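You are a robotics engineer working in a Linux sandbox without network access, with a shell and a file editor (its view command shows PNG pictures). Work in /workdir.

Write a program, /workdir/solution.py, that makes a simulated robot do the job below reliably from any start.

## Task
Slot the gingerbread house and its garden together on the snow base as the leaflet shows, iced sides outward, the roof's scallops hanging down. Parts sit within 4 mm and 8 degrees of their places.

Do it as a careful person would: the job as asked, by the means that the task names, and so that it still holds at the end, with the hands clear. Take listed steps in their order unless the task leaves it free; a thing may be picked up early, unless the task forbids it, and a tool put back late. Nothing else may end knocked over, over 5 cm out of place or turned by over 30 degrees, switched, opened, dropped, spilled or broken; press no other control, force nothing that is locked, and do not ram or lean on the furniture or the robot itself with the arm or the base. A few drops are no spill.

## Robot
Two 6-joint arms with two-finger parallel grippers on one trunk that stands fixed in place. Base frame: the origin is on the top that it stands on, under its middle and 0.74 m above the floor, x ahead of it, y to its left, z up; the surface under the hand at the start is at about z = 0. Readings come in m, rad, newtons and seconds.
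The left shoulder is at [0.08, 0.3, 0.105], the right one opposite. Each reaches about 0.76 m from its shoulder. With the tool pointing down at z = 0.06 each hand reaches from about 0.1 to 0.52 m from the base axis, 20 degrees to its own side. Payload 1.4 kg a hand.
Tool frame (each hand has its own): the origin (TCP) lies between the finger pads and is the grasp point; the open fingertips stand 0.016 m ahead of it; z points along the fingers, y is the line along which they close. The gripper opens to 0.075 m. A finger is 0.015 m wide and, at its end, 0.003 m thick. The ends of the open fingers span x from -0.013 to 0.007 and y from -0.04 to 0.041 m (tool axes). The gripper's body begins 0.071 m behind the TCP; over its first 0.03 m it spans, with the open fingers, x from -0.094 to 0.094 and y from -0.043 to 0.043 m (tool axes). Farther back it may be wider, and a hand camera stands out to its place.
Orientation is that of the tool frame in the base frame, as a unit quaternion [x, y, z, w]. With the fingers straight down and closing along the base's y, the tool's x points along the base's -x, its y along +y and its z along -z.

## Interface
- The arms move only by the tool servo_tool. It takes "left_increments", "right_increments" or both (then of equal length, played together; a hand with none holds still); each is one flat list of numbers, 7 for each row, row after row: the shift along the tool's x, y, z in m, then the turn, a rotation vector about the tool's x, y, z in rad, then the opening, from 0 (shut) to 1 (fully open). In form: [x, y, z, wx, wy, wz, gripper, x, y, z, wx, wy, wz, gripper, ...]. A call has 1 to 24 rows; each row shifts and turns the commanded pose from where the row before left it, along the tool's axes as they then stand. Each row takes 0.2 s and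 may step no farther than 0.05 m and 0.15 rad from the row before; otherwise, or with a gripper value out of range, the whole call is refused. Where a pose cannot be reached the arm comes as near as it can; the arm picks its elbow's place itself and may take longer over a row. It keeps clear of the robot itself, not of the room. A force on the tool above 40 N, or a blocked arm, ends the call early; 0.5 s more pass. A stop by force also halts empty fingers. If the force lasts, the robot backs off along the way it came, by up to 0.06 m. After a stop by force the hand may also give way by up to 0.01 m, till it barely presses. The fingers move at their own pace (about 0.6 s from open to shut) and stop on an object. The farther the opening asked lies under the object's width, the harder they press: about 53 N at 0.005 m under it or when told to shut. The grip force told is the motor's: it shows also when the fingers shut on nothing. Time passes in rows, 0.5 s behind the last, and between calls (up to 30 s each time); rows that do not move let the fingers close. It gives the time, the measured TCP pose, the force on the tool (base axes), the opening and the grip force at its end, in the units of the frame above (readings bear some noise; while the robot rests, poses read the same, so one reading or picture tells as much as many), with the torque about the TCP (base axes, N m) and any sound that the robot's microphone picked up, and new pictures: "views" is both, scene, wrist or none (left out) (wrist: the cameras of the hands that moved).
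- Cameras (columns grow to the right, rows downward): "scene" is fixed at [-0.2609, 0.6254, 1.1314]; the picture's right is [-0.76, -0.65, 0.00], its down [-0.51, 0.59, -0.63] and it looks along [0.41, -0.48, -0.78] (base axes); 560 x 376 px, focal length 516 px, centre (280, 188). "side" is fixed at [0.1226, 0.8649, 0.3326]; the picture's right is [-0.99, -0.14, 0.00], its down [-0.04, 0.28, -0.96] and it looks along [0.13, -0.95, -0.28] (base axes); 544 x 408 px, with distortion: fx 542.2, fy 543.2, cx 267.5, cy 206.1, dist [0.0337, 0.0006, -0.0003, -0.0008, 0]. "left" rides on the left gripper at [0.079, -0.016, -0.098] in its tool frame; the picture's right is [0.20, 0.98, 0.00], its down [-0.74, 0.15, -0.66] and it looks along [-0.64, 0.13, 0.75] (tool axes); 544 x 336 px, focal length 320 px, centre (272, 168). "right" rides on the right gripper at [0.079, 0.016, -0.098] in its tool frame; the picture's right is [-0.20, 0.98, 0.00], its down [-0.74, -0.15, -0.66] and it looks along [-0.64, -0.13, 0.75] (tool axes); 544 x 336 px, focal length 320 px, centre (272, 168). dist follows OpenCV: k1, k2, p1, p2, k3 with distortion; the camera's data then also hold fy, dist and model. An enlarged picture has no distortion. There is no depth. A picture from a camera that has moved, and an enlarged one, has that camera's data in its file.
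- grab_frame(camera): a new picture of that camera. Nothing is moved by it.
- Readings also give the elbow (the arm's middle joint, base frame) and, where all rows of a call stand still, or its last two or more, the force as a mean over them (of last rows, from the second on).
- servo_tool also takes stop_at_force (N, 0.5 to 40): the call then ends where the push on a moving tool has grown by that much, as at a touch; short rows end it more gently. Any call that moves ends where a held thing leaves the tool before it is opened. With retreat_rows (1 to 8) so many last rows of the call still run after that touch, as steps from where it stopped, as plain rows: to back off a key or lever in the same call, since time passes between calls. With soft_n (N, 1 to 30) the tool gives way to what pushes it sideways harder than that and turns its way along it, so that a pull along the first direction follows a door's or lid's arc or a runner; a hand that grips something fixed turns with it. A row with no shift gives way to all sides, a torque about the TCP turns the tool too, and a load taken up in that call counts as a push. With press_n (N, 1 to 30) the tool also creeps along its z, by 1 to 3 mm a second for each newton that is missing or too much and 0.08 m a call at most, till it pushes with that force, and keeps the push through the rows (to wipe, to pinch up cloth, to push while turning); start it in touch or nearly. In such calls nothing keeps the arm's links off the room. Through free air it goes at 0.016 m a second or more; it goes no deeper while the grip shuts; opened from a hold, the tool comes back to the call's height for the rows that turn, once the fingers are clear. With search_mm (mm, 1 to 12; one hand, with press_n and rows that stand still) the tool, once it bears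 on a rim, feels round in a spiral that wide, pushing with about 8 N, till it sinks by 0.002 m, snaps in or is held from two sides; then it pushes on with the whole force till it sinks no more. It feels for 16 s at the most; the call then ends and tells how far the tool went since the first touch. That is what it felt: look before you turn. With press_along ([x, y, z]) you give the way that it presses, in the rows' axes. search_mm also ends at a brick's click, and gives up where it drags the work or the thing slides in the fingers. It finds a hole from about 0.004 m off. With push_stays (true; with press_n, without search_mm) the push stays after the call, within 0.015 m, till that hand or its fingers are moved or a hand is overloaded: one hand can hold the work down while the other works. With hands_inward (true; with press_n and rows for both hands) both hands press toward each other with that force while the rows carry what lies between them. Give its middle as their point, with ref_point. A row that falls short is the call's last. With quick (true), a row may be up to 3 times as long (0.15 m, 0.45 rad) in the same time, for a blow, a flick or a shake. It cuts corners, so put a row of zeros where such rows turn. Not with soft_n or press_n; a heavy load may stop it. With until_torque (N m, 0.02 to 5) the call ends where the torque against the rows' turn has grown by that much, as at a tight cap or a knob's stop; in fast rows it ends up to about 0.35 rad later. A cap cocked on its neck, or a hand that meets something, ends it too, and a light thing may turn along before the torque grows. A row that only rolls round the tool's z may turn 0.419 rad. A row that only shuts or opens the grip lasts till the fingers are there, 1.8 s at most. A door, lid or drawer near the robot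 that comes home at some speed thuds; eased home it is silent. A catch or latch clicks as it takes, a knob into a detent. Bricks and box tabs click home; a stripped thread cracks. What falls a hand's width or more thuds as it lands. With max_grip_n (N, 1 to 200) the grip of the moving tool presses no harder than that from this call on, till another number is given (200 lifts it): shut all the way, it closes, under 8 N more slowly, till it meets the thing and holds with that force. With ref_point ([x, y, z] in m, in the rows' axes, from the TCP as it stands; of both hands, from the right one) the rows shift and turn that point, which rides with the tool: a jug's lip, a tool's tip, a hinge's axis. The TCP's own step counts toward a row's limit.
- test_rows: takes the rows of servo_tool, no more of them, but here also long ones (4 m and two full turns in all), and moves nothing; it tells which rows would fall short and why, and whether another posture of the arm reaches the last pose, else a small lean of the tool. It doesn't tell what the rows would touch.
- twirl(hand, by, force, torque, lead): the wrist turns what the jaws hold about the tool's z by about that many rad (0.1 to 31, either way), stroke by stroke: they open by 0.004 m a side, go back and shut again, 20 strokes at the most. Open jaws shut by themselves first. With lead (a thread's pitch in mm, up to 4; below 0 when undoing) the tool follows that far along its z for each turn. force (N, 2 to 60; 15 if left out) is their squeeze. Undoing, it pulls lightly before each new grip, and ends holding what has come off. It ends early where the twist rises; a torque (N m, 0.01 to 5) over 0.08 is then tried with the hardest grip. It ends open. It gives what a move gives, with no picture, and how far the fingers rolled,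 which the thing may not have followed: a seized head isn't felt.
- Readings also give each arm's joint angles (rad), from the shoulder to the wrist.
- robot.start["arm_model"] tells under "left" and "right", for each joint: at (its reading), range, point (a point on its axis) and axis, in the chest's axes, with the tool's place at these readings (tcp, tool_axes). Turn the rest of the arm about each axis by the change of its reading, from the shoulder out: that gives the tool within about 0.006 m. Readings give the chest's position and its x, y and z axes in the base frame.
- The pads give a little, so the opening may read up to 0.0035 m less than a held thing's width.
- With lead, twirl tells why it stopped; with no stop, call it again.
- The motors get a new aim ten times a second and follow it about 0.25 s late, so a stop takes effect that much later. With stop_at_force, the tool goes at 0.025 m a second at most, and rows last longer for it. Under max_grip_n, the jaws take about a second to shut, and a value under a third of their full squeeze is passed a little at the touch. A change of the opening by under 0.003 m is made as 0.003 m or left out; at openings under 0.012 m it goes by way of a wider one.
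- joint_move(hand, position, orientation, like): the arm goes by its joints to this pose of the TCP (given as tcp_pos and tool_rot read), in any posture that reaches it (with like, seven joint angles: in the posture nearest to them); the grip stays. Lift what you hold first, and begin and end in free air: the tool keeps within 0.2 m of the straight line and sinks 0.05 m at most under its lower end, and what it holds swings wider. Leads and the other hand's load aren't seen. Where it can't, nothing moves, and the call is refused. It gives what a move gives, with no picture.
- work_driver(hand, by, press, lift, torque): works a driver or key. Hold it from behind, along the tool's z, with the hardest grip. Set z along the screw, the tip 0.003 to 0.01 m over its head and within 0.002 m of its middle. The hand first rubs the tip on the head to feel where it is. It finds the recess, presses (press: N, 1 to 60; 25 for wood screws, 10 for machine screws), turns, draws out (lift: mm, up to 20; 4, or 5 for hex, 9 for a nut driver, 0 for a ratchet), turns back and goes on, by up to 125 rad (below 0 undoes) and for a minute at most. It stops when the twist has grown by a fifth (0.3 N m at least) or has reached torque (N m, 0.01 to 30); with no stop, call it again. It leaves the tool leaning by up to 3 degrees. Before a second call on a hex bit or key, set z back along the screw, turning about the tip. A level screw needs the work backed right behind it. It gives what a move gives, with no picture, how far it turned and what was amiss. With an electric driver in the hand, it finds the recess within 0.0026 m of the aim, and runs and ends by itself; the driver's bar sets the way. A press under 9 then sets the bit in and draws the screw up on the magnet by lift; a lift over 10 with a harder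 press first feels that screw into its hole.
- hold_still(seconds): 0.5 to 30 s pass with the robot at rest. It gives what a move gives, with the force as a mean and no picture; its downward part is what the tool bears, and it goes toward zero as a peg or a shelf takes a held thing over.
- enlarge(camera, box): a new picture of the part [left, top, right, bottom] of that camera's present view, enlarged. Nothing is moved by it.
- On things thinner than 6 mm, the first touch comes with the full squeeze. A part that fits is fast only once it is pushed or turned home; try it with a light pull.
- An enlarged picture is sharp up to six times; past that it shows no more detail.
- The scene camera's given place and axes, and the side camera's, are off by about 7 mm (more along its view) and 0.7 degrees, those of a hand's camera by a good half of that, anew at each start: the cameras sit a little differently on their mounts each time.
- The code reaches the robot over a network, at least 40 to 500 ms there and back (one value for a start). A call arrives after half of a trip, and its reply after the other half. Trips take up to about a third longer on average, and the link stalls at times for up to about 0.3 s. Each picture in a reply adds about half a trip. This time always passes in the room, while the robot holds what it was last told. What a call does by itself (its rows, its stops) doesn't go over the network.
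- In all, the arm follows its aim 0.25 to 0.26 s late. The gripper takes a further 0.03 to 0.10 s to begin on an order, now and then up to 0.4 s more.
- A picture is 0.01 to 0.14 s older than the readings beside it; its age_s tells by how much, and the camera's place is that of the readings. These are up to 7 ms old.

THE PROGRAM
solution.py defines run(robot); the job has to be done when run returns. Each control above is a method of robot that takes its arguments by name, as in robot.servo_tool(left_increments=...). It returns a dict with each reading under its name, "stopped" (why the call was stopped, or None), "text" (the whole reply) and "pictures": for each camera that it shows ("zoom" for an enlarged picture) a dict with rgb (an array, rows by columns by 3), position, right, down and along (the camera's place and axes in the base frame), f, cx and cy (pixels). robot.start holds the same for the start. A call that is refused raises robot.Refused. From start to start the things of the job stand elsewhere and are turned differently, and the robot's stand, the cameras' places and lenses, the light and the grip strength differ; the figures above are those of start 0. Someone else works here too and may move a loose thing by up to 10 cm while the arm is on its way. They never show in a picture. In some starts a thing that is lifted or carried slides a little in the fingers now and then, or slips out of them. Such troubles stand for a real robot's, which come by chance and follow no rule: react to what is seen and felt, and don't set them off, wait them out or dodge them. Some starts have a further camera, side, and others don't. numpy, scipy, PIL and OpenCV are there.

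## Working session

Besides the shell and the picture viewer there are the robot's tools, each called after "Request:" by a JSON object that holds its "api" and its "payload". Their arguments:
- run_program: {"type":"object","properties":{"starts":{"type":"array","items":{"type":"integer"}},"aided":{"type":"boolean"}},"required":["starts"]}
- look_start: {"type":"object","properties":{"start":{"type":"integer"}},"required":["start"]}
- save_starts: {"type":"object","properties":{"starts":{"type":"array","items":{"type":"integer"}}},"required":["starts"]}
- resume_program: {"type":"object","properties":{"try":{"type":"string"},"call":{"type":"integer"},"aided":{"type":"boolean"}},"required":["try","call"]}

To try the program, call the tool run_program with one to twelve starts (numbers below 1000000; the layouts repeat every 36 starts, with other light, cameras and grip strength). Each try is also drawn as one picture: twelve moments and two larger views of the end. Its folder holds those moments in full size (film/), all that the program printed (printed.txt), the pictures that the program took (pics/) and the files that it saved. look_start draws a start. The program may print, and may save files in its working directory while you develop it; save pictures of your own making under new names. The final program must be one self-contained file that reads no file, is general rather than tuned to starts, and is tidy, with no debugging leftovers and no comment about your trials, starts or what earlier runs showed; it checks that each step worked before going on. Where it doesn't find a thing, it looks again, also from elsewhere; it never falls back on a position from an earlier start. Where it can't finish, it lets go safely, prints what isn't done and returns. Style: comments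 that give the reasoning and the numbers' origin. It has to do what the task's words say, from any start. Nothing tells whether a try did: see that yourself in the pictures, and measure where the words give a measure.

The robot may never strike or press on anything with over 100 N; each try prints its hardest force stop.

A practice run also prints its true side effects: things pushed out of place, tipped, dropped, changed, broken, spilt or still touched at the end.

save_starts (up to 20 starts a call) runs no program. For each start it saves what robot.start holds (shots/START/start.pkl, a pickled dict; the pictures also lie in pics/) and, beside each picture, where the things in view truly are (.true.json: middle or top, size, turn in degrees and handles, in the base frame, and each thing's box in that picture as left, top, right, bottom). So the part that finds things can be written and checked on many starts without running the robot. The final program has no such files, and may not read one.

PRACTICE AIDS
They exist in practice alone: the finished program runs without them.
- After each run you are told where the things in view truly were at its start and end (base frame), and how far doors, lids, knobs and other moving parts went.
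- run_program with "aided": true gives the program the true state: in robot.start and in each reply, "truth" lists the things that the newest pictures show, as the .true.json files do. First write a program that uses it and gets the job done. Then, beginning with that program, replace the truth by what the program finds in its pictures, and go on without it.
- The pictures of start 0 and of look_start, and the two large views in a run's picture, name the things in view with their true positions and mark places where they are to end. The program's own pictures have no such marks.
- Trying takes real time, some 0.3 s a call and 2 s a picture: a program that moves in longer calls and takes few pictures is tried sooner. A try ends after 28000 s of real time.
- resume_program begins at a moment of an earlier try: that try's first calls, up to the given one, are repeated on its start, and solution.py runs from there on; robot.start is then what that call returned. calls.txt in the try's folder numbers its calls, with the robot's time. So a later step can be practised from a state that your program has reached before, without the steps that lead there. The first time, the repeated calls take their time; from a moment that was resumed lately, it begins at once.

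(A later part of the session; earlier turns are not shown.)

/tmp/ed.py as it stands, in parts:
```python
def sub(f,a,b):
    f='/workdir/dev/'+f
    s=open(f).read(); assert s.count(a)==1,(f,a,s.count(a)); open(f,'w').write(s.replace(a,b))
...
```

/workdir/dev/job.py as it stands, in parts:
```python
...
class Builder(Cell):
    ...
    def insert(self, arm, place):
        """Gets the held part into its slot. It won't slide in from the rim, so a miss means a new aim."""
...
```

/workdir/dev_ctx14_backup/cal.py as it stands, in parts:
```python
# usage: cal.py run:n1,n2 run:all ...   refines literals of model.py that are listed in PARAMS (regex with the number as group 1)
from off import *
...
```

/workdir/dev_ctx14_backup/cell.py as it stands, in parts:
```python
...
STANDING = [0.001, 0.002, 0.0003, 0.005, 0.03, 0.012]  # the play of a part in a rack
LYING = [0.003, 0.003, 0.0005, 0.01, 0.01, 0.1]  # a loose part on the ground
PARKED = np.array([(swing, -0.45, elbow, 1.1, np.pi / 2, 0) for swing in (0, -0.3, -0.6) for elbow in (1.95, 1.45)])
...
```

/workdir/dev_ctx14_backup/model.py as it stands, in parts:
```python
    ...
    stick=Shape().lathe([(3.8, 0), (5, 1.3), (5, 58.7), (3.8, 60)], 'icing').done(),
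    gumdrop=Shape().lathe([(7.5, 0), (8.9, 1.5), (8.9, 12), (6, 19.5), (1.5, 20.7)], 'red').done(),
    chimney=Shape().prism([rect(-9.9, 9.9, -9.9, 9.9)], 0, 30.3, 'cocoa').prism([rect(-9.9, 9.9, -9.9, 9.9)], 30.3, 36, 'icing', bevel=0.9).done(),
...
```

```bash
cd /workdir/dev; cat arm.py
```

```text
from model import *
from contextlib import contextmanager, suppress
#--
# ---------------------------------------------------------------------------------------------------------------
# The robot's body, as balls (x, y, z, radius in mm) that were sized from its outline in pictures.
# ---------------------------------------------------------------------------------------------------------------
LINK_BALLS = np.array([(0, 0, 0, -60, 55), (0, 10, 0, 0, 55)] + [(1, 0, 0, z, 45) for z in (50, 105, 160, 215)]
                      + [(2, 0, 0, 0, 58), (2, 45, 0, 50, 52)] + [(2, x, 0, 60, 42) for x in (100, 150, 200)]
                      + [(3, 0, 0, 0, 48), (3, 35, 0, -30, 45), (3, 68, 0, -74, 44), (4, 0, 0, 0, 44)])


def gripper_balls(hand, opening):
    """The gripper in the tool's frame. The fingers are points on their skin, no farther apart than a part is thick."""
    balls = [(x, y, -83, 25) for x in (-78, -45, -12) for y in (-23, 0, 23)] + [(-44, 0, -135, 36), (-82, 0, -106, 19)]
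    balls += [(89, -18 * SIDE[hand], -107, 25)] + [(x, -0.2 * x * SIDE[hand], x / 5 - 130, 14) for x in (0, 20, 40, 60)]
    for z in (16, 11, 5, -2, -10, -19, -29, -40, -52, -64):
        x0, x1, y0, y1 = (np.interp(z, FINGER[:, 0], FINGER[:, k]) for k in range(1, 5))
        for x in np.linspace(x0, x1, int((x1 - x0) / 13) + 2):
            for y in (y0, np.interp(x, (x0, x1), (0.6 * y1, y1))):
                balls += [(x, side * (y + opening * 500), z, 0) for side in (1, -1)]
    return np.array(balls, float) / 1000


def gripper_shape(opening):
    """What the gripper hides in a picture."""
    shape = Shape().box(-97, 10, -50, 50, -100, -64, 'unknown').box(-75, -13, -31, 31, -165, -100, 'unknown')
    for side, finger_shape in FINGERS.items():
        for quad in finger_shape.quads:
            shape.face(quad * 1000 + (0, side * opening * 500, 0), 'unknown')
    return shape.done()


LINK_SHAPES = {1: Shape().box(-35, 35, -38, 38, -40, 290, 'unknown').done(),
               2: Shape().box(-40, 250, -35, 35, 0, 95, 'unknown').done(),
               3: Shape().box(-38, 90, -38, 38, -105, 38, 'unknown').done(),
               6: Shape().box(82, 108, -30, 30, -130, -104, 'unknown').box(-15, 85, -18, 18, -135, -115, 'unknown').done()}


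class Stopped(Exception):
    """A move or a step did not go as planned."""


class NoWay(Stopped):
    """A move was not begun, since there is no room for it."""


class Arm:
    """Moves one arm by its joints and knows where its tool truly is.

    The readings miss the true pose by several degrees. Offsets of the joints, their flex under the arm's weight, their
    play, and offsets of the base and the tool explain that to about 0.4 mm; every picture refines these numbers."""

    # A joint comes to rest this far (rad) short of its command, give or take 0.003, and farther for each N m that it bears.
    FRICTION, DRAG = np.array([(7, 6.3, 16.5, 12.5, 12.5, 11), (0, 1.9, 0, 5.5, 0, 0)]) / 1000
    PLAY = 0.003
    # Rows: joint offset (rad), flex (rad per N m), play (rad), base, tool, and the tool's rest in this posture (m, rad).
    GUESS = np.array([[0] * 6, [0, 0.7, 0, 6, 15, 0], [-3, -0.6, -0.4, -0.6, -1, -0.7], [0] * 6, [0] * 6, [0] * 6]) / 1000
    DOUBT = np.array([[20, 25, 25, 50, 50, 35], [0, 1, 1, 5, 12, 0], [1, 0.5, 0.5, 0.5, 0.8, 0.8],
                      [12, 12, 5, 15, 15, 15], [1, 1, 1, 6, 6, 6], [0.5, 0.5, 0.5, 2.5, 2.5, 2.5]]) / 1000
    SCATTER = np.diag([0.0003] * 3 + [0.0013] * 3) ** 2
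    # Link, mass (kg) and its place: rough figures, since flex is learnt per N m of them.
    MASSES = ((1, 1.3, (0, 0, 0.132)), (2, 1.0, (0.12, 0, 0.05)), (3, 0.85, (0, 0, -0.06)), (5, 0.75, (-0.005, 0, -0.07)))

    def __init__(self, robot, hand):
        self.robot, self.hand, self.stand = robot, hand, np.eye(4)
        self.errors, self.covariance = self.GUESS.copy(), np.diag(self.DOUBT.ravel() ** 2)
        self.eye, self.lens = camera_mount(hand), robot.start['pictures'][hand]
        self.heading, self.play = np.zeros(6), np.zeros(6)
        self.grip, self.q, self.partner = 1.0, None, None
        self.held = self.seat = None  # the part in the hand, and its pose in the tool's frame
        self.read(robot.start)
        self.command, self.order, self.run_up = self.measured, self.q, np.array([0, 0, 0, 12, 24, 17]) / 1000
        self.body = Thing(hand, gripper_shape(self.opening), self.tool(), rough=True)

    def read(self, reply):
        """The joint angles are told in steps of 0.1 degrees; the places of tool and elbow (0.1 mm) refine them."""
        hand = self.hand
        q = np.delete(reply[hand + '_joint angles'], 2)
        self.measured = pose(Rot.from_quat(reply[hand + '_tool_rot']).as_matrix(), reply[hand + '_tcp_pos'])
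        frames = links(hand, q)
        axes, origins = joint_axes(hand, frames), frames[:, :3, 3]
        J = np.vstack([np.cross(axes, origins[6] - origins[:6]).T * 8, axes.T,
                       np.cross(axes, origins[2] - origins[:6]).T * (8, 8, 0, 0, 0, 0), np.eye(6)])
        miss = np.r_[(self.measured[:3, 3] - origins[6]) * 8, twist(self.measured @ inv(frames[6]))[3:],
                     (reply[hand + '_elbow'] - origins[2]) * 8, np.zeros(6)]
        q = q + np.linalg.lstsq(J, miss, rcond=None)[0]
        if self.q is not None:
            self.play = np.clip(self.play + (q - self.q) / self.PLAY, -1, 1)
        self.q, self.opening, self.force = q, reply[hand + '_opening'], np.array(reply[hand + '_wrist_force'])
        self.squeeze = reply[hand + '_finger_force']

    def weight_torques(self, q):
        frames = links(self.hand, q)
        axes, torques = joint_axes(self.hand, frames), np.zeros(6)
        for link, mass, place in self.MASSES:
            lever = move(frames[link], place) - frames[:link + 1, :3, 3]
            torques[:link + 1] += 9.81 * mass * (axes[:link + 1, 1] * lever[:, 0] - axes[:link + 1, 0] * lever[:, 1])
        return torques

    def friction(self, q):
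        return self.FRICTION + self.DRAG * np.abs(self.weight_torques(q))

    def frames(self, q):
        """The true frames of joints and tool in the kit's frame, good enough for planning."""
        offset, flex, play, base, tool, local = self.errors
        frames = self.stand @ screw(base) @ links(self.hand, q + offset + flex * self.weight_torques(self.q))
        frames[..., 6, :, :] = frames[..., 6, :, :] @ screw(tool + local)
        return frames

    def tool(self, errors=None):
        """The tool's true pose now."""
        offset, flex, play, base, tool, local = self.errors if errors is None else errors
        true = self.q + offset + flex * self.weight_torques(self.q) + play * self.play
        return self.stand @ screw(base) @ links(self.hand, true)[6] @ screw(tool + local)

    def joints(self, T):
        """The readings at which the tool is truly at T, leaving the play aside."""
        offset, flex, play, base, tool, local = self.errors
        q = inverse_kinematics(self.hand, inv(self.stand @ screw(base)) @ T @ inv(screw(tool + local))) - offset
        return q - flex * self.weight_torques(q if q.ndim == 1 and np.isfinite(q).all() else self.q)

    def withdrawn(self, T, distance):
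        """The tool drawn straight back from T. Where the wrist would near its stop, the tool leans outward as it goes."""
        T = T @ shift(np.multiply.outer(distance, (0, 0, -1)))
        q = self.joints(T)
        lean = 0.75 * np.clip(np.nan_to_num(q[..., 3], nan=np.pi) - HIGH[3] + 0.2, 0, 0.4)
        azimuth = turn(2, -SIDE[self.hand] * q[..., 0])
        return about(T[..., :3, 3], azimuth @ turn(1, -lean) @ inv(azimuth)) @ T

    def doubt(self):
        """The covariance of the tool's pose, and how that pose depends on the errors."""
        back = inv(self.tool())
        H = np.array([twist(back @ self.tool(self.errors + step.reshape(6, 6))) for step in np.eye(36) * 1e-5]).T / 1e-5
        return H @ self.covariance @ H.T + self.SCATTER, H

    def learn(self, T, covariance):
        """Takes in the tool's pose as a fit found it, which began from tool() and doubt()."""
        before, H = self.doubt()
        gain = self.covariance @ H.T @ np.linalg.inv(before)
        self.errors = self.errors + (gain @ twist(inv(self.tool()) @ T)).reshape(6, 6)
        self.covariance = self.covariance - gain @ (before - covariance) @ gain.T

    def forget(self):
        """What was left over in the last posture tells nothing of the next; the rest may have drifted a little."""
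        self.errors[5] = self.covariance[30:] = self.covariance[:, 30:] = 0
        self.covariance += np.diag((self.DOUBT * np.c_[[0.004] * 5 + [1]]).ravel() ** 2)

    def balls(self, q, opening, sway=0.0):
        """Middles and radii of the balls that make up the arm at these joint angles, with room for the hand to `sway` (rad)."""
        frames, gripper = self.frames(q), gripper_balls(self.hand, opening)
        gripper[:, 3] -= sway * np.minimum(gripper[:, 2], 0)
        frame = frames[..., LINK_BALLS[:, 0], :, :]
        arm = (frame[..., :3, :3] @ LINK_BALLS[:, 1:4, None])[..., 0] / 1000 + frame[..., :3, 3]
        return np.concatenate([arm, move(frames[..., 6, :, :], gripper[:, :3])], -2), np.r_[LINK_BALLS[:, 4] / 1000, gripper[:, 3]]

    def holds(self):
        """Whether something is between the closed fingers. Shut on nothing, they would show a force too."""
        return self.squeeze > 0.6 and self.opening > 0.004

    def load(self):
        """Points on what the hand holds, in the tool's frame."""
        return move(self.seat, SKINS[self.held.name]) if self.held else None

    def send(self, commands, **options):
        """Plays commanded joint angles, one a row. The robot rounds increments to 4 places, so that is done here too."""
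        if np.isnan(commands).any():
            raise NoWay('out of reach')
        rows = []
        for q in commands:
            target = links(self.hand, np.clip(q, LOW + 0.01, HIGH - 0.01))[6]
            step = twist(inv(self.command) @ target)
            for T in between(self.command, target, int(max(np.linalg.norm(step[:3]) / 0.048, np.linalg.norm(step[3:]) / 0.145)) + 1):
                row = twist(inv(self.command) @ T).round(4)
                self.command = self.command @ screw(row)
                rows.append([*row, self.grip])
        self.order = np.array(commands[-1])
        self.play_rows(rows, **options)

    def play_rows(self, rows, **options):
        for k in range(0, len(rows), 24):
            reply = self.robot.servo_tool(**{self.hand + '_increments': np.ravel(rows[k:k + 24]).tolist()}, **options)
            self.hear(reply)
            if reply['stopped'] or 'out of reach' in reply['text']:
                self.command, self.order = self.measured, self.q
                self.relax()
                raise Stopped(reply['stopped'] or 'out of reach')

    def hear(self, reply):
        """Both arms take in every reply, since the idle one creeps."""
        self.read(reply)
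        self.partner.read(reply)

    def follow(self, path):
        """Leads the joints along a path, each command ahead of its joint by the friction."""
        commands, last, friction = [], self.q, self.friction(path[-1])
        if np.abs(path[-1] - last).max() > 0.25:
            self.forget()
        for q in path:
            self.heading = np.where(np.abs(q - last) > 0.0003, np.sign(q - last), self.heading)
            self.play = np.clip(self.play + (q - last) / self.PLAY, -1, 1)
            commands.append(q + friction * self.heading)
            last = q
        self.q = last
        self.send(commands)

    def slide(self, T, step=0.004):
        """Moves the tool on a straight line, by about `step` a row."""
        way = twist(inv(self.tool()) @ T)
        count = int(max(np.linalg.norm(way[:3]), 0.15 * np.linalg.norm(way[3:])) / step) + 1
        self.trace(between(self.tool(), T, count))

    def trace(self, poses):
        path = np.array([self.joints(T) for T in poses])
        if slack(path).min() < 0:
            raise NoWay('out of reach')
        way = np.diff(np.vstack([self.q + self.errors[2] * self.play, path]), axis=0)
        play, steps = self.play, []
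        for q, step in zip(path, way):
            play = np.where(np.abs(step) > 0.0015, np.sign(step), play)
            steps.append(q - self.errors[2] * play)
        self.follow(steps)

    def settle(self, T, point, within=0.001, tries=6):
        """Nudges the joints till `point` (in the tool's frame) and the tool's axes are where T puts them.
        A joint that is right is left slack; one that sticks gets a little more each time."""
        extra = np.zeros(6)
        for k in range(tries + 1):
            miss = twist(inv(self.tool() @ shift(point)) @ T @ shift(point))
            error = self.joints(T) - self.q - self.errors[2] * self.play
            if k == tries or (np.linalg.norm(miss[:3]) < within and np.linalg.norm(miss[3:]) < 8 * within):
                return miss
            way = np.sign(error) * (np.abs(error) > 0.0012)
            before = self.q
            self.send([self.q + (error - self.errors[2] * (way - self.play) + way * (self.friction(self.q) + extra)) * np.abs(way)])
            extra = np.where((way * (self.q - before) < 0.6 * np.abs(error)) & (way != 0), extra + 0.002, 0)

    def wrist_plan(self, T, points):
        """For `points` (in the tool's frame) to come where T puts them: the turns of the shoulder and the three wrist
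        joints, how far each of those moves the points sideways, and the sideways miss if only the shoulder turns."""
        frames, now = self.frames(self.q), move(self.tool(), points)
        J = np.cross(joint_axes(self.hand, frames)[:, None], now - frames[:6, None, :3, 3])[[1, 3, 4, 5]]
        miss = move(T, points) - now
        A, b = (np.concatenate([x[..., :2].reshape(*x.shape[:-2], -1), 5 * x[..., 2].mean(-1)[..., None]], -1) for x in (J, miss))
        turns = np.linalg.solve(A @ A.T + 1e-4 * np.eye(4), A @ b)
        left = (miss - J[0] * miss[:, 2].mean() / J[0, :, 2].mean())[:, :2]
        return turns, np.abs(turns) * np.linalg.norm(J[..., :2], axis=2).max(1), np.linalg.norm(left, axis=1).max()

    def align(self, T, points, within, tries=10):
        """Aims the points at their places below. A joint can't take a small step, as it jumps once it breaks free.
        So the wrist joints that are off are drawn back and run up to their mark anew, while all others keep still."""
        for _ in range(tries):
            turns, effects, miss = self.wrist_plan(T, points)
            if miss < within:
                return
            joints = 3 + np.nonzero(effects[1:] >= min(0.6 * within, effects[1:].max()))[0]
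            marks = (self.q + self.errors[2] * (self.play - 1))[joints] + turns[joints - 2]
            rows = np.tile(self.order, (5, 1))
            rows[:, joints] = marks + np.outer((0, 0, 1, 1, 0), self.run_up[joints]) - np.outer((1, 1, 0, 0, 0), 0.032)
            self.send(rows)
            self.play[joints] = 1
            self.run_up[joints] = np.clip(self.run_up[joints] + 0.4 * (marks - self.q[joints]), 0.005, 0.03)

    def dip(self, depth, point):
        """Lowers a point of the tool (raises it, for a depth below 0) by the shoulder alone, which leaves the aim as it is."""
        frames = self.frames(self.q)
        lever = -np.cross(joint_axes(self.hand, frames)[1], move(frames[6], point) - frames[1, :3, 3])[2]
        rows = np.tile(self.order, (6, 1))
        rows[:, 1] = self.q[1] + (0.021 if depth > 0 else -0.027) + depth / lever * np.linspace(-0.25, 1, 6)
        self.send(rows)

    def relax(self):
        """Lets the joints go slack where they are. Close to itself the robot cuts rows short, at times without telling,
        and all later rows then lie off by as much. An order by pose, not by increments, puts that right."""
        here = links(self.hand, self.q)[6]
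        with suppress(self.robot.Refused):
            self.hear(self.robot.joint_move(hand=self.hand, position=here[:3, 3].tolist(), like=np.insert(self.q, 2, 0).tolist(),
                                            orientation=Rot.from_matrix(here[:3, :3]).as_quat().tolist()))
            self.command, self.order = here, self.q

    def open_to(self, width):
        clamped, self.grip = self.grip == 0, min(1.0, width / 0.075)
        self.send([self.q] * 3)
        if clamped:
            self.send([self.q] * 2, max_grip_n=200)

    def clamp(self, force):
        """Shuts the fingers on a hard thing with this force, which holds till they open."""
        self.grip = 0.0
        self.send([self.q] * 10, max_grip_n=force)

    def pinch(self, width, squeeze):
        """Closes to about `squeeze` under a thing's width and returns the force. The full grip would break gingerbread,
        and so may the first touch under max_grip_n. The fingers act as a spring of 5 N a mm. They go by whole mm from
        where they are, and squeeze hard if they stall short of what is asked, so no more than the width is asked for."""
        wanted = (width - squeeze) * 1000
        if wanted > 12:
            # An order of 2 mm is made as 3 mm, which leaves the last mm for the squeeze.
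            self.open_to((wanted + 3) / 1000)
            if self.opening * 1000 > wanted + 2.3 and self.squeeze < 1:
                self.open_to(self.opening - 0.0021)
        else:
            # At the narrow end they go by 2 mm, so the order is rounded down. A second row eases it, too little to move them.
            start = self.opening * 1000
            aim = 2 * (start + round(wanted / 2 - start))
            asked = (aim + 0.5, min(aim + 1.35, width * 1000 + 0.3))
            self.grip = asked[1] / 75
            # A row that stands still would wait for the fingers.
            self.play_rows([[0, 0, z, 0, 0, 0, mm / 75] for z, mm in zip((0.0002, -0.0002), asked)])
        return self.squeeze
```

```bash
cd /workdir/dev; cat plan.py; cat x_full.py; cat x_res.py; cat build.py
```

```text
from arm import *
from scipy.sparse.csgraph import dijkstra
from scipy.spatial.distance import cdist
#--
# ---------------------------------------------------------------------------------------------------------------
# Planning: clearances, routes and grasps.
# ---------------------------------------------------------------------------------------------------------------
RANDOM = np.random.default_rng(0)  # shared, so that a second try goes another way
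LEEWAY = 0.014  # the open fingers are this much wider than what they are to take
SHY = 0.05  # the robot keeps the fingers about this much farther from the other arm than it does the links
LEVERS = np.array([0.42, 0.42, 0.38, 0.28, 0.22, 0.13])  # about how far (m) the hand's outermost bits go per rad


class Balls:
    """An arm that stands still, as an obstacle for the other. The robot itself stops its arms short of each other,
    so the balls are made larger than life."""

    def __init__(self, middles, radii):
        self.middles, self.radii = middles, radii + 0.012
        self.corners = np.vstack([middles - self.radii[:, None], middles + self.radii[:, None]])

    def distance(self, points, within):
        result = np.full(len(points), np.inf)
        large = self.radii > 0.02
        for group in filter(np.any, (large, ~large)):
            middles, radii = self.middles[group], self.radii[group]
            rows = (np.maximum(middles.min(0) - points, points - middles.max(0)).max(1) < within + radii.max()).nonzero()[0]
            for chunk in np.array_split(rows, len(rows) // 20000 + 1):
                result[chunk] = np.minimum(result[chunk], (cdist(points[chunk], middles) - radii).min(1))
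        return result


def gaps(points, radii, things, most=0.02):
    """The least gap, up to `most`, between the things and each set of balls (the last two axes of `points`)."""
    flat, radii = points.reshape(-1, 3), np.broadcast_to(radii, points.shape[:-1]).ravel()
    within, gap = radii + most, np.full(len(flat), float(most))
    lows, highs = (flat - within[:, None]).T.copy(), (flat + within[:, None]).T.copy()
    for thing in things:
        box = move(thing.T, thing.shape.corners)
        near = ((lows < box.max(0)[:, None]) & (highs > box.min(0)[:, None])).all(0).nonzero()[0]
        if len(near):
            gap[near] = np.minimum(gap[near], thing.shape.distance(move(inv(thing.T), flat[near]), within[near]) - radii[near])
    return gap.reshape(points.shape[:-1]).min(-1)


def clearance(arm, q, opening, things, load=None, most=0.02, sway=0.0):
    """The least gap for each row of joint angles. `load`: points in the tool's frame that ride along."""
    if not len(q):
        return np.zeros(0)
    points, radii = arm.balls(q, opening, sway)
    if load is not None:
        points, radii = np.concatenate([points, move(arm.frames(q)[:, 6], load)], 1), np.r_[radii, np.zeros(len(load))]
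    # The first five balls are the arm's own foot and upper arm. The robot stops the gripper about 15 mm short of them,
    # but lets the camera's balls (11 to 15) come right up.
    hand = np.r_[len(LINK_BALLS):len(LINK_BALLS) + 16, len(LINK_BALLS) + 16:len(radii):5]
    own = np.linalg.norm(points[:, hand, None] - points[:, None, :5], axis=3) - radii[hand, None] - radii[:5]
    own[:, 11:16] += 0.02
    shy = gaps(arm.frames(q)[:, 6:, :3, 3], SHY, [thing for thing in things if thing.name == 'arm'], most)
    return np.min([gaps(points[:, 2:], radii[2:], things, most), own.min((1, 2)) - 0.015, shy], 0)


def span(a, b):
    return np.linalg.norm((b - a) * LEVERS, axis=-1)


def route(arm, goal, things, load, margin=0.012):
    """Corners of a short free way in joint space, or None. Edges of a random map are tested only when they are wanted."""
    def gap(q):
        return clearance(arm, q, arm.opening, things, load, margin + 0.001)
    ends = np.array([arm.q, goal])
    end_gaps = gap(ends)
    end_gaps -= 0.001 + 0.25 * np.abs(end_gaps)
    # Most ways go up, across and down, so each map has the ends raised by the shoulder, and drawn in by the elbow.
    lifts = np.array([(0, -up, bend * up, -0.5 * bend * up, 0, 0) for up in (0.07, 0.15, 0.3, 0.5, 0.8) for bend in (0, 0.7)])
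    # Short ways are tried first. A large map has too many of those, so small ones are drawn again and again.
    for count in (0, *[25] * 6, *[60] * 6):
        nodes = ends[0] + RANDOM.uniform(-0.1, 1.1, (count, 1)) * (ends[1] - ends[0])
        nodes += RANDOM.standard_normal((count, 6)) * RANDOM.uniform(0.02, 0.16, (count, 1)) / np.maximum(LEVERS, 0.25)
        nodes[:, 1] -= RANDOM.uniform(0, 0.5, count)
        nodes = np.vstack([*(ends[:, None] + lifts * (RANDOM.uniform(0.5, 1.3, lifts.shape) if count else 1)), nodes])
        nodes = nodes[slack(nodes) > 0.06]
        nodes = np.vstack([ends, nodes[gap(nodes) > margin]])
        cost = span(nodes[:, None], nodes) + 0.03
        free = np.zeros(cost.shape, bool)
        for _ in range(150):
            length, previous = dijkstra(cost, indices=0, return_predecessors=True)
            if np.isinf(length[1]):
                break
            way = [1]
            while way[0]:
                way.insert(0, previous[way[0]])
            for i, j in zip(way, way[1:]):
                if not free[i, j]:
                    q = np.linspace(nodes[i], nodes[j], int(cost[i, j] / 0.009))
                    # An end may be tighter than the margin; the way has to widen from there.
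                    wanted = np.minimum(margin, (end_gaps + 0.06 * span(q[:, None], ends)).min(1))
                    if (gap(q) < wanted).any():
                        cost[i, j] = cost[j, i] = np.inf
                        break
                    free[i, j] = free[j, i] = True
            else:
                return nodes[way]
    return None


class Grasps:
    """All ways to hold a kind of part. `poses[k, c]` is the tool in the part's frame for grasp c, turned by the part's
    k-th symmetry. `cost` favours a grip over the part's middle, where a push from below doesn't swivel it."""

    def __init__(self, kind):
        shape = SHAPES[kind]
        self.symmetries = turn(2, np.arange(0, 2 * np.pi - 0.01, 2 * np.pi / dict(stick=24, gumdrop=24, chimney=4, ridge=2).get(kind, 1)))
        across_x, across_z = turn(2, np.pi / 2), turn(0, np.pi / 2)
        # A pinch: its middle (mm), a turn that brings y to its direction, its width, how far (mm) ahead of the TCP, a cost.
        if kind == 'stick':
            pinches = [((0, 0, z), np.eye(4), 10, ahead, abs(z - 42) / 60) for z in (26, 34, 42, 50) for ahead in (6, 12)]
        elif kind == 'gumdrop':
            pinches = [((0, 0, z), np.eye(4), 17, ahead, 0.0) for z in (9, 12) for ahead in (9, 13)]
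            # One that lies can also be taken by its ends, if need be from above the board's edge beside it.
            pinches += [((0, 0, 10.3), across_z, 21.5, ahead, ahead / 10) for ahead in (12, 17.5)]
        elif kind == 'chimney':
            pinches = [((0, 0, z), np.eye(4), 20, ahead, 0.0) for z in (14, 20, 26) for ahead in (7, 12)]
            pinches += [((0, 0, 18), across_z, 36, 12, 0.5)]
        elif kind == 'ridge':
            # The roofs come up close under it, so the shallower the grip, the more the hand may lean.
            pinches = [((x, 0, z), np.eye(4), 36, ahead, abs(x) / 40 + (z - 4) / 8)
                       for x in range(-60, 61, 10) for z, ahead in ((4, 8), (5, 13), (7, 13))]
            pinches += [((x, y, 4), across_z, 8, 11, 2 + abs(x) / 40) for x in (-67, 67) for y in (-10, 0, 10)]
        else:
            grid = np.stack(np.meshgrid(np.arange(-66, 67, 6), np.arange(6, 118, 6)), -1).reshape(-1, 2)
            inside = -outside(shape.solids[0][0] * 1000, grid)
            pinches = [((0, -u, v), across_x, 7, 7, abs(u) / 30 + max(0, 9 - deep) / 4)
                       for (u, v), deep in zip(grid, inside) if deep > 4.9]
        rolls = (turn(1, np.radians(np.arange(0, 360, 15)))[:, None] @ turn(2, np.array([0, np.pi]))).reshape(-1, 4, 4)
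        poses = np.concatenate([shift(np.array(p) / 1000) @ axis @ rolls @ shift(0, 0, -ahead / 1000) for p, axis, _, ahead, _ in pinches])
        width, ahead, cost = (np.repeat([pinch[k] for pinch in pinches], len(rolls)) for k in (2, 3, 4))
        # How far the part reaches back between the fingers: the hand has to back off that much to come free.
        back = -move(inv(poses), SKINS[kind])
        depth = np.where((back[..., 0] > -0.012) & (back[..., 0] < 0.03 + np.maximum(back[..., 2], 0)), back[..., 2], -1).max(1)
        keep = (depth < 0.05) & (back[..., 2].max(1) < 0.075)
        self.poses, self.width, self.back = self.symmetries[:, None] @ poses[keep], width[keep] / 1000, depth[keep] + 0.026
        self.cost = cost[keep] + np.maximum(depth[keep] - 0.015, 0) * 25
        self.opening = self.width + LEEWAY


def grasp_costs(arm, tools, back, opening, place, things, strict=True):
    """What it costs this arm to take or leave a part at each pose of its tool (inf: it can't). The part is to go
    straight up out of the place, and the open hand straight back. A plan is `strict`, to leave room for an uneven grip."""
    there, withdrawn, risen = q = arm.joints(np.array([tools, arm.withdrawn(tools, back), shift(0, 0, place.rise) @ tools]))
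    room = slack(q).min(0)
    cost = np.where(room > (0.05 if strict else 0.02), 8 * np.maximum(0.2 - room, 0) + 0.4 * (1 + tools[..., 2, 2]), np.inf)
    for width in np.unique(opening):
        for step, shut in ((there, 0), (there, LEEWAY), (withdrawn, 0), ((there + withdrawn) / 2, 0), (risen, LEEWAY)):
            rows = np.isfinite(cost) & (opening == width)
            gap = clearance(arm, step[rows], width - shut, things, most=0.008)
            cost[rows] += np.where(gap > (0.001 if strict else 0), (0.008 - gap) ** 2 * 25000, np.inf)
        # The hand tilts by up to 3 degrees while it aims, so its back is better off with more room: near the house,
        # and where a sweet lies among the other parts.
        in_house, strewn = place.name not in ('origin', 'rest'), place.name == 'origin' and place.kind in SWEETS
        rows = np.isfinite(cost) & (opening == width) & (in_house or strewn)
        cost[rows] += 300 * (0.005 - clearance(arm, there[rows], width - LEEWAY * in_house, things, most=0.005, sway=0.055))
    # Nothing should stand between the hand camera and the fingers.
    rows = np.isfinite(cost)
    sight = move(tools[rows], np.outer(np.arange(0.1, 0.8, 0.04), arm.eye[:3, 3]))
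    cost[rows] += 1.5 * (gaps(sight, np.zeros(1), things, most=0.003) < 0.002)
    return cost
from dbg import *
#--
full_trace()
run=guarded(run)
from dbg import *
#--
full_trace()
def main(robot):
    b,=resume('/workdir/runs/@RUN/c_@CK.pkl',robot)
    for p in b.places: p.failed=getattr(p,'failed',[])
    for p in b.places[:@UPTO]:
        if b.is_open(p): b.fill(p)
    with b.trying('review'): b.review()
    print([p.name for p in b.places if not p.part])
run=guarded(main)
import sys,re
mods=['kin','shape','vision','model','arm','plan','cell','job']+sys.argv[1:]
head='''from contextlib import contextmanager, suppress

import cv2
import numpy as np
from scipy.sparse.csgraph import dijkstra
from scipy.spatial.distance import cdist
from scipy.spatial.transform import Rotation as Rot
'''
out=head
for m in mods:
    s=open(f'/workdir/dev/{m}.py').read()
    out+='\n\n'+s.split('#--\n',1)[1].strip('\n')+'\n'
open('/workdir/solution.py','w').write(out)
print(len(out.splitlines()),'lines')
```

```bash
cd /workdir/dev; cat /tmp/ed.py; python3 - <<'E'
import sys; sys.path.insert(0,'/tmp')
from ed import *
sub('model.py',"[(7.5, 0), (8.9, 1.5), (8.9, 12), (6, 19.5), (1.5, 20.7)]","[(7.5, 0), (8.6, 1.2), (8.6, 12), (5.6, 19.5), (1.5, 20.7)]")
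sub('cell.py',"LYING = [0.003, 0.003, 0.0005, 0.01, 0.01, 0.1]","LYING = [0.003, 0.003, 0.00015, 0.01, 0.01, 0.1]")
E
cat vision.py | sed -n 1,400p
```

```text
def sub(f,a,b):
    f='/workdir/dev/'+f
    s=open(f).read(); assert s.count(a)==1,(f,a,s.count(a)); open(f,'w').write(s.replace(a,b))
def between(f,a,b,new):
    f='/workdir/dev/'+f
    s=open(f).read(); assert s.count(a)==1,(f,a,s.count(a)); i=s.index(a); j=s.index(b,i) if b else len(s)
    open(f,'w').write(s[:i]+new+s[j:])
from shape import *
#--
# ---------------------------------------------------------------------------------------------------------------
# Seeing: a model's edges are fitted to a picture's, and its colours are voted on.
# ---------------------------------------------------------------------------------------------------------------
SEEN = 0.45  # a fit is believed from this share of edges on; chance gives up to about 0.35


class Thing:
    """A shape at a pose in the kit's frame. A rough thing only hides others; its edges are not fitted."""

    def __init__(self, name, shape, T=None, rough=False):
        self.name, self.shape, self.rough = name, shape, rough
        self.T = np.eye(4) if T is None else T


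class View:
    """A picture. Its camera sits at `eye` on the thing `mount`."""

    def __init__(self, picture, mount, eye=np.eye(4)):
        self.mount, self.eye, self.rgb = mount, eye, picture['rgb']
        self.f, self.c = picture['f'], np.array([picture['cx'], picture['cy']]) - 0.5
        self.size = np.array(self.rgb.shape[1::-1])
        if picture.get('dist') is not None:
            lens = np.array([[self.f, 0, self.c[0]], [0, picture.get('fy', self.f), self.c[1]], [0, 0, 1]])
            self.rgb = cv2.undistort(self.rgb, lens, np.array(picture['dist']), None, lens * [[1] * 3, [1, self.f / lens[1, 1], 1], [1] * 3])
        self.log = np.log(self.rgb.astype(np.float32) + 12)

    @property
    def T(self):
        return self.mount.T @ self.eye

    def fix(self):
        """Takes the camera off its mount, so that the picture stays good when the arm has gone on."""
        self.mount, self.eye = Thing('camera', None, self.T), np.eye(4)
        return self

    def project(self, points):
        p = move(inv(self.T), points)
        return p[..., :2] / np.maximum(p[..., 2:], 1e-4) * self.f + self.c, p[..., 2]

    def rays(self, pixels):
        d = np.concatenate([(pixels - self.c) / self.f, np.ones_like(pixels[..., :1])], -1)
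        return d @ self.T[:3, :3].T

    def sample(self, pixels, blur=0.0):
        image = cv2.GaussianBlur(self.log, (0, 0), blur) if blur else self.log
        return cv2.remap(image, pixels.astype(np.float32), None, cv2.INTER_LINEAR, borderMode=cv2.BORDER_REPLICATE)


def camera_pose(picture):
    return pose(Rot.from_matrix(np.array([picture['right'], picture['down'], picture['along']]).T).as_matrix(),
                picture['position'])


class Caster:
    """Tells for any pixels of a view which thing is seen there, how far off and in about what colour."""

    def __init__(self, view, things):
        self.view = view
        eye = inv(view.T)
        quads, colours, owners, unknown = [], [], [], []
        for k, thing in enumerate(things):
            shape = thing.shape
            up = shape.normals @ thing.T[2, :3]
            quads.append(move(eye @ thing.T, shape.quads))
            # The light comes from above: upright faces get about 0.6 of the brightness of level ones.
            colours.append(LOG_COLOUR[shape.materials] + np.log(0.6 + 0.4 * np.sqrt(np.maximum(up, 0)) + 0.15 * np.minimum(up, 0))[:, None])
            owners.append(np.full(len(up), k))
            unknown.append(shape.materials == UNKNOWN)
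        q = np.concatenate(quads)
        normal = np.cross(q[:, 2] - q[:, 0], q[:, 3] - q[:, 1])
        offset = np.einsum('ij,ij->i', normal, q[:, 0])
        ahead = q[..., 2] > 1e-3
        px = q[..., :2] / np.maximum(q[..., 2:], 1e-3) * view.f + view.c
        low = np.where(ahead.all(1)[:, None], px.min(1), -1e9)
        high = np.where(ahead.all(1)[:, None], px.max(1), 1e9)
        keep = (offset < -1e-14) & ahead.any(1) & (high > -20).all(1) & (low < view.size + 20).all(1)
        q, self.low, self.high = q[keep], low[keep], high[keep]
        self.planes = np.concatenate([np.cross(np.roll(q, -1, 1), q), (normal[keep] / offset[keep, None])[:, None]], 1)
        self.colours = np.vstack([np.concatenate(colours)[keep], LOG_COLOUR[MATERIALS.index('table')]])
        self.owners = np.append(np.concatenate(owners)[keep], -1)
        self.unknown = np.append(np.concatenate(unknown)[keep], False)

    def cast(self, pixels):
        """Face (-1 for none) and depth for each pixel. Pixels are taken tile by tile, with the faces near the tile."""
        flat = pixels.reshape(-1, 2)
        rays = np.c_[(flat - self.view.c) / self.view.f, np.ones(len(flat))]
        face, depth = np.full(len(flat), -1), np.full(len(flat), 9.0)
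        tile = (np.floor(flat / 40) @ (1, 1000)).astype(int)
        order = np.argsort(tile, kind='stable')
        for group in np.split(order, np.nonzero(np.diff(tile[order]))[0] + 1) if len(flat) else []:
            near = np.nonzero((self.high >= flat[group].min(0)).all(1) & (self.low <= flat[group].max(0)).all(1))[0]
            if len(near):
                d = (self.planes[near].reshape(-1, 3) @ rays[group].T).reshape(len(near), 5, -1)
                nearness = np.where(d[:, :4].min(1) >= -1e-13, d[:, 4], 0)
                best, value = nearness.argmax(0), nearness.max(0)
                face[group] = np.where(value > 0, near[best], -1)
                depth[group] = 1 / np.maximum(value, 1 / 9)
        return face.reshape(pixels.shape[:-1]), depth.reshape(pixels.shape[:-1])


class Probes:
    """Points on the visible edges. Across each, the colours that the model predicts are slid along the picture's;
    `score` holds how well they agree at each offset. Comparing logarithms less their mean drops light and colour cast."""
    STEP, HALF = 0.5, 7

    def __init__(self, view, things, reach, scale=1.0, dense=(), most=500):
        self.view, self.scale = view, scale
        caster = Caster(view, things)
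        points, along, owner = self.edge_points(view, things, scale, dense)
        px, z = view.project(points)
        keep = (z > 0.02) & (px > 4 * scale).all(1) & (px < view.size - 1 - 4 * scale).all(1)
        points, along, owner, px, z = points[keep], along[keep], owner[keep], px[keep], z[keep]
        tangent = view.project(points + 1e-4 * along)[0] - px
        normal = tangent[:, ::-1] * (1, -1) / np.maximum(np.linalg.norm(tangent, axis=1), 1e-12)[:, None]
        depth = caster.cast(px[:, None] + normal[:, None] * np.array([-0.02, 0.02])[:, None])[1]
        seen = np.nonzero(depth.min(1) > z - 0.0012)[0]
        special = np.isin(owner[seen], [k for k, thing in enumerate(things) if thing in dense])
        seen = np.concatenate([part[np.linspace(0, len(part) - 1, min(most, len(part))).astype(int)]
                               for part in (seen[special], seen[~special])])
        points, owner, px, normal = points[seen], owner[seen], px[seen], normal[seen]

        fine = (np.arange(-2 * self.HALF - 5, 2 * self.HALF + 5) + 0.5) * self.STEP * scale / 2
        faces = caster.cast(px[:, None] + normal[:, None] * fine[:, None])[0]
        blur = np.exp(-0.5 * ((fine - np.arange(-self.HALF, self.HALF + 1)[:, None] * self.STEP * scale) / (0.75 * scale)) ** 2)
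        # Light is blurred before the camera's gamma of 2.2, so the brighter side of an edge spreads.
        template = np.log((blur / blur.sum(1)[:, None]) @ np.exp(2.2 * caster.colours[faces])) / 2.2
        template = self.emphasise(template - template.mean(1, keepdims=True))
        strength = np.sqrt((template ** 2).sum(2).mean(1))
        keep = (strength > 0.03) & ~caster.unknown[faces].any(1)
        self.owner, self.px, self.normal = owner[keep], px[keep], normal[keep]
        template, strength = template[keep], strength[keep]
        self.things = things
        self.local = points[keep]
        for k in np.unique(self.owner):
            self.local[self.owner == k] = move(inv(things[k].T), self.local[self.owner == k])

        self.count = int(np.ceil(reach / (self.STEP * scale)))
        self.offsets = np.arange(-self.count, self.count + 1) * self.STEP * scale
        self.score = np.zeros((len(self.px), len(self.offsets)))
        if len(self.px):
            s = np.arange(-self.count - self.HALF, self.count + self.HALF + 1) * self.STEP * scale
            line = self.px[:, None] + self.normal[:, None] * s[:, None]
            aside = self.normal[:, None, ::-1] * (1, -1) * scale
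            seen = sum(view.sample(line + k * aside, 0.5 * scale if scale > 1 else 0) for k in (-1, 0, 1)) / 3
            window = np.lib.stride_tricks.sliding_window_view(self.emphasise(seen), 2 * self.HALF + 1, axis=1)
            window = window - window.mean(3, keepdims=True)
            norms = [np.sqrt((part ** 2).sum(2).mean(1))[:, None] + 1e-9 for part in (template[..., :1], template[..., 1:])]
            products = np.einsum('ndcw,nwc->ndc', window, template) / window.shape[3]
            bright, hue = products[..., 0] / norms[0], products[..., 1:].sum(2) / norms[1]
            # A shadow may turn the step in brightness round. That is forgiven where the hue tells the sides apart, but
            # then the hue's step has to be there. An edge far fainter than the model's, or than the grain, counts little.
            hued = np.minimum(norms[1] / 0.15, 1)
            energy = (window ** 2).sum(2).mean(2) - hued * np.minimum(bright, 0) ** 2 + (0.02 + 0.2 * strength[:, None]) ** 2
            self.score = np.hypot(np.maximum(bright, 0), np.maximum(hue, 0)) / np.sqrt(energy)
            self.score *= 1 - 0.6 * hued * np.clip(1 - 2 * hue / norms[1], 0, 1)

    @staticmethod
    def emphasise(log_rgb):
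        """Brightness and two axes of hue. Shade changes brightness more than hue, so brightness gets half the weight."""
        return log_rgb @ np.array([[0.29, 0.71, 0.41], [0.29, 0, -0.82], [0.29, -0.71, 0.41]])

    @staticmethod
    def edge_points(view, things, scale, dense):
        points, along, owner = [np.zeros((0, 3))], [np.zeros((0, 3))], [np.zeros(0, int)]
        for k, thing in enumerate(things):
            shape = thing.shape
            if thing.rough or not len(shape.edges):
                continue
            sight = move(inv(thing.T), view.T[:3, 3]) - shape.edges.mean(1)
            distance = np.linalg.norm(sight, axis=1)
            facing = np.einsum('esk,ek->es', shape.sides, sight) / distance[:, None]
            flat = np.einsum('ek,ek->e', shape.sides[:, 0], shape.sides[:, 1]) > 0.999
            shown = np.choose(shape.kinds, [facing.max(1) > np.where(flat, 0.25, 0.01), facing.prod(1) < 0, facing.min(1) > 0.2])
            a, d = shape.edges[shown, 0], np.diff(shape.edges[shown], axis=1)[:, 0]
            length = np.linalg.norm(np.cross(d, sight[shown]), axis=1) / distance[shown] ** 2 * view.f
            n = np.where(length > 2 * scale, np.ceil(length / ((3 if thing in dense else 6) * scale)), 0).astype(int)
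            edge = np.repeat(np.arange(len(n)), n)
            share = (np.arange(n.sum()) - np.repeat(np.cumsum(n) - n, n) + 0.5) / n[edge]
            points.append(move(thing.T, a[edge] + share[:, None] * d[edge]))
            along.append(d[edge] / np.linalg.norm(d[edge], axis=1)[:, None] @ thing.T[:3, :3].T)
            owner.append(np.full(len(edge), k))
        return np.concatenate(points), np.concatenate(along), np.concatenate(owner)

    def linearise(self, free):
        """Where the points now lie along their lines, and how that changes with a small move of each free thing."""
        world = np.empty_like(self.local)
        for k in np.unique(self.owner):
            world[self.owner == k] = move(self.things[k].T, self.local[self.owner == k])
        view = self.view
        px, z = view.project(world)
        gradient = np.c_[self.normal * view.f, -np.einsum('ij,ij->i', self.normal, px - view.c)] / z[:, None]
        gradient = gradient @ view.T[:3, :3].T
        J = np.zeros((len(px), 6 * len(free)))
        for k, thing in enumerate(free):
            rows = np.ones(len(px), bool) if thing is view.mount else \
                self.owner == (self.things.index(thing) if thing in self.things else -1)
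            g = gradient[rows] @ thing.T[:3, :3] * (-1 if thing is view.mount else 1)
            J[rows, 6 * k:6 * k + 6] = np.c_[g, np.cross(move(inv(thing.T), world[rows]), g)]
        return np.einsum('ij,ij->i', self.normal, px - self.px), J

    def peaks(self, at, spread):
        """For each point the best match near `at`: its offset and its score."""
        s = self.score
        is_peak = np.zeros(s.shape, bool)
        is_peak[:, 1:-1] = (s[:, 1:-1] >= s[:, :-2]) & (s[:, 1:-1] > s[:, 2:])
        merit = is_peak * s ** 4 / (1 + ((self.offsets - at[:, None]) / spread) ** 2)
        best = np.clip(merit.argmax(1), 1, s.shape[1] - 2)
        rows = np.arange(len(s))
        a, b, c = s[rows, best - 1], s[rows, best], s[rows, best + 1]
        shift = np.clip(0.5 * (a - c) / np.minimum(a - 2 * b + c, -1e-9), -0.5, 0.5)
        return self.offsets[best] + shift * self.STEP * self.scale, b * is_peak[rows, best]


class Tie:
    """What is known beforehand: `thing` lies at T in the frame of `base` (None: the kit's), give or take
    `spread` (m and rad, along and about the axes of the frame `about`, given in the thing's own)."""

    def __init__(self, thing, base, T, spread, about=np.eye(4)):
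        self.thing, self.base, self.T, self.about = thing, base, T, about
        self.covariance = np.diag(np.square(spread)) if np.ndim(spread) == 1 else spread
        self.weight = np.linalg.inv(np.linalg.cholesky(self.covariance))

    def loosened(self, upset):
        """This tie with four times the spread, for a thing that has been moved by `upset`."""
        return Tie(self.thing, self.base, self.T @ upset, 16 * self.covariance, self.about)

    def linearise(self, free):
        expected = (self.T if self.base is None else self.base.T @ self.T) @ self.about
        frame = self.thing.T @ self.about
        J = np.zeros((6, 6 * len(free)))
        for k, thing in enumerate(free):
            if thing is self.thing or thing is self.base:
                J[:, 6 * k:6 * k + 6] = adjoint(inv(frame) @ thing.T) * (1 if thing is self.thing else -1)
        return self.weight @ twist(inv(expected) @ frame), self.weight @ J


class Fit:
    """Moves the things and cameras that have ties till the model's edges lie on the pictures' edges.
    `scenes` pairs each view with the things that it may show."""

    def __init__(self, scenes, ties):
        self.scenes, self.ties, self.free = scenes, ties, [tie.thing for tie in ties]
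        self.random = np.random.default_rng(0)
        self.probes, self.covariance = [], None

    def prior(self):
        terms = [tie.linearise(self.free) for tie in self.ties]
        return np.concatenate([t[0] for t in terms]), np.vstack([t[1] for t in terms])

    def step(self, change):
        for k, thing in enumerate(self.free):
            thing.T = thing.T @ screw(change[6 * k:6 * k + 6])

    def probe(self, reaches):
        self.probes = [Probes(view, things, max(reach, 5), max(1.0, reach / 12), self.free)
                       for (view, things), reach in zip(self.scenes, reaches)]

    def search(self, rounds=5, tries=600):
        """Draws poses from the prior and narrows in on those whose edges score best, to get past false minima."""
        r, P = self.prior()
        covariance = np.linalg.inv(P.T @ P)
        lines = [(p, *p.linearise(self.free)) for p in self.probes if len(p.px)]
        mean = np.zeros(len(covariance))
        best = mean
        for k in range(rounds):
            draws = mean + self.random.standard_normal((tries, len(mean))) @ np.linalg.cholesky(covariance).T
            draws[0] = best
            total = -1.5 * ((r + draws @ P.T) ** 2).sum(1)
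            for p, at, J in lines:
                width = max(1, 2 * (rounds - k) - 1)
                table = cv2.blur(cv2.dilate(p.score ** 4, np.ones((1, width))), (width, 1))
                index = np.clip(np.rint((at + draws @ J.T) / (p.STEP * p.scale)).astype(int) + p.count, 0, 2 * p.count)
                total += table[np.arange(len(at)), index].sum(1)
            elite = draws[np.argsort(-total)[:tries // 15]]
            best, mean = elite[0], elite.mean(0)
            covariance = 0.15 * covariance + np.cov(elite.T)
        self.step(best)

    def descend(self, spreads):
        for spread in spreads:
            r, P = self.prior()
            H, g = P.T @ P, P.T @ r
            for p in self.probes:
                if len(p.px):
                    at, J = p.linearise(self.free)
                    found, score = p.peaks(at, spread * p.scale)
                    # Neighbouring points share their errors, so each counts as good to a whole pixel only.
                    w = score ** 4 / (1 + ((found - at) / (spread * p.scale)) ** 2) ** 2 / p.scale ** 2
                    H += J.T @ (J * w[:, None])
                    g += J.T @ (w * (at - found))
            self.covariance = np.linalg.inv(H)
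            self.step(-self.covariance @ g)

    def run(self):
        """Goes from coarse to fine, beginning with as many pixels as the ties leave the edges free to be off."""
        self.probe(np.zeros(len(self.scenes)))
        P = self.prior()[1]
        covariance = np.linalg.inv(P.T @ P)
        slopes = [p.linearise(self.free)[1] for p in self.probes]
        reaches = np.array([np.percentile(np.sqrt(np.sum(J @ covariance * J, 1)), 90) if len(J) else 0 for J in slopes])
        reaches = np.minimum(2.5 * reaches, 60)
        while reaches.max() > 6:
            self.probe(reaches)
            self.search()
            self.descend((2.5, 2, 1.5, 1.2))
            reaches /= 2.5
            if reaches.max() <= 6:
                self.probe(reaches)
        self.descend((2, 1.5, 1, 0.8, 0.7, 0.7))
        return self

    def support(self, thing=None, view=None):
        """What share of the points in sight on the thing (None: on all that is not free) lies on an edge in the
        pictures. Five more points count as misses, since a handful proves nothing."""
        good = [np.zeros(5)]
        for p in self.probes:
            if len(p.px) and view in (None, p.view):
                at = p.linearise([])[0]
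                found, score = p.peaks(at, 1.0)
                mine = np.array([t is thing if thing else t not in self.free for t in p.things])[p.owner]
                good.append(((score > 0.65) & (np.abs(found - at) < 1.2))[mine])
        return np.concatenate(good).mean()

    def spread(self, thing):
        """The covariance of a free thing's pose."""
        k = 6 * self.free.index(thing)
        return self.covariance[k:k + 6, k:k + 6]


def fit_part(scenes, focus, ties=(), upsets=()):
    """A fit in which one part matters, whose tie is `focus`. If few of its edges are found, it is sought again farther
    afield, and then as if it had been turned by each of the `upsets`. That finds chance likenesses too, so it has to do
    clearly better."""
    things = [tie.thing for tie in (focus, *ties)]
    before, bar = [thing.T for thing in things], -1
    for k, upset in enumerate(focus.about @ np.array([np.eye(4), np.eye(4), *upsets]) @ inv(focus.about)):
        for thing, T in zip(things, [before[0] @ upset, *before[1:]]):
            thing.T = T
        fit = Fit(scenes, [focus.loosened(upset) if k else focus, *ties]).run()
        share = fit.support(focus.thing)
        if share > bar:
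            best_fit, best_share, poses = fit, share, [thing.T for thing in things]
            bar = share if k else max(SEEN, share + 0.15)
        if best_share > (0.4 if k == 1 else 0.55):
            break
    for thing, T in zip(things, poses):
        thing.T = T
    return best_fit, best_share


class Glance:
    """A picture beside what the model expects in it, to tell by colour what else is there. It works on every other pixel.
    The first of the things is the room. What lies beyond it, or has no known colour, is left out."""

    def __init__(self, view, things):
        self.view, caster = view, Caster(view, things)
        pixels = np.stack(np.meshgrid(*(np.arange(0.0, n - 1, 2) for n in view.size)), -1)
        faces, depth = caster.cast(pixels)
        hidden = cv2.dilate((caster.unknown[faces] | (faces < 0)).astype(np.uint8), np.ones((5, 5))) > 0
        self.depth = np.where(hidden, 0, depth)
        seen, self.expected = Probes.emphasise(view.sample(pixels, 0.7)), Probes.emphasise(caster.colours[faces])
        # The kit, or the table where little of the kit shows, gives the light's brightness and cast.
        kit = ~hidden & (caster.owners[faces] > 0)
        known = kit if kit.mean() > 0.08 else ~hidden
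        self.seen = seen - (np.median((seen - self.expected)[known], axis=0) if known.any() else 0)
        # The model may be a pixel or two off.
        self.misfit = np.min([self.distance(self.seen, np.roll(self.expected, (i, j), (0, 1))) for i in (-1, 1) for j in (-1, 1)], 0)

    @staticmethod
    def distance(seen, colour):
        """A squared distance of colours. Shade and gloss change a colour's brightness and purity much, its hue little."""
        hue, brighter = colour[..., 1:] @ (1, 1j) + 1e-6, (seen - colour)[..., 0]
        off = (seen - colour)[..., 1:] @ (1, 1j) * np.abs(hue) / hue
        return (brighter / np.where(brighter > 0, 0.45, 0.7)) ** 2 + (off.real / (0.13 + 0.12 * np.abs(hue))) ** 2 + (off.imag / 0.06) ** 2

    def votes(self, spots, poses):
        """For each pose of a shape's spots: the sum of votes (1: it looks like the shape, -1: like what else would be
        there) and their weight, which is about 1 for a shape in full view against another colour."""
        points, normals, materials = spots
        world = move(poses, points)
        px, z = self.view.project(world)
        column, row = np.moveaxis(np.rint(np.clip(px, -2, self.view.size) / 2).astype(int), -1, 0)
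        inside = (row >= 0) & (row < len(self.depth)) & (column >= 0) & (column < self.depth.shape[1]) & (z > 0.03)
        pixel = row * inside, column * inside
        sight = self.view.T[:3, 3] - world
        facing = (normals @ np.swapaxes(poses[..., :3, :3], -1, -2) * sight).sum(-1) / np.linalg.norm(sight, axis=-1)
        matt, glossy = (Probes.emphasise(np.log(0.8 * np.exp(LOG_COLOUR[materials]) + white)) for white in (0, 40))
        weight = 4 * np.maximum(facing, 0) * (inside & (z < self.depth[pixel] + 0.004))
        weight *= np.minimum(self.distance(self.expected[pixel], matt) / 3, 1)
        own = np.minimum(self.distance(self.seen[pixel], matt), self.distance(self.seen[pixel], glossy))
        return (weight * np.tanh((np.minimum(self.misfit[pixel], 9) - own) / 3)).mean(-1), weight.mean(-1)


def vote(glances, spots, poses):
    """The mean vote of several pictures. A vote of 0 counts with them, so that a glimpse doesn't decide."""
    votes, weight = np.sum([glance.votes(spots, poses) for glance in glances], 0)
    return votes / (weight + 1)
```

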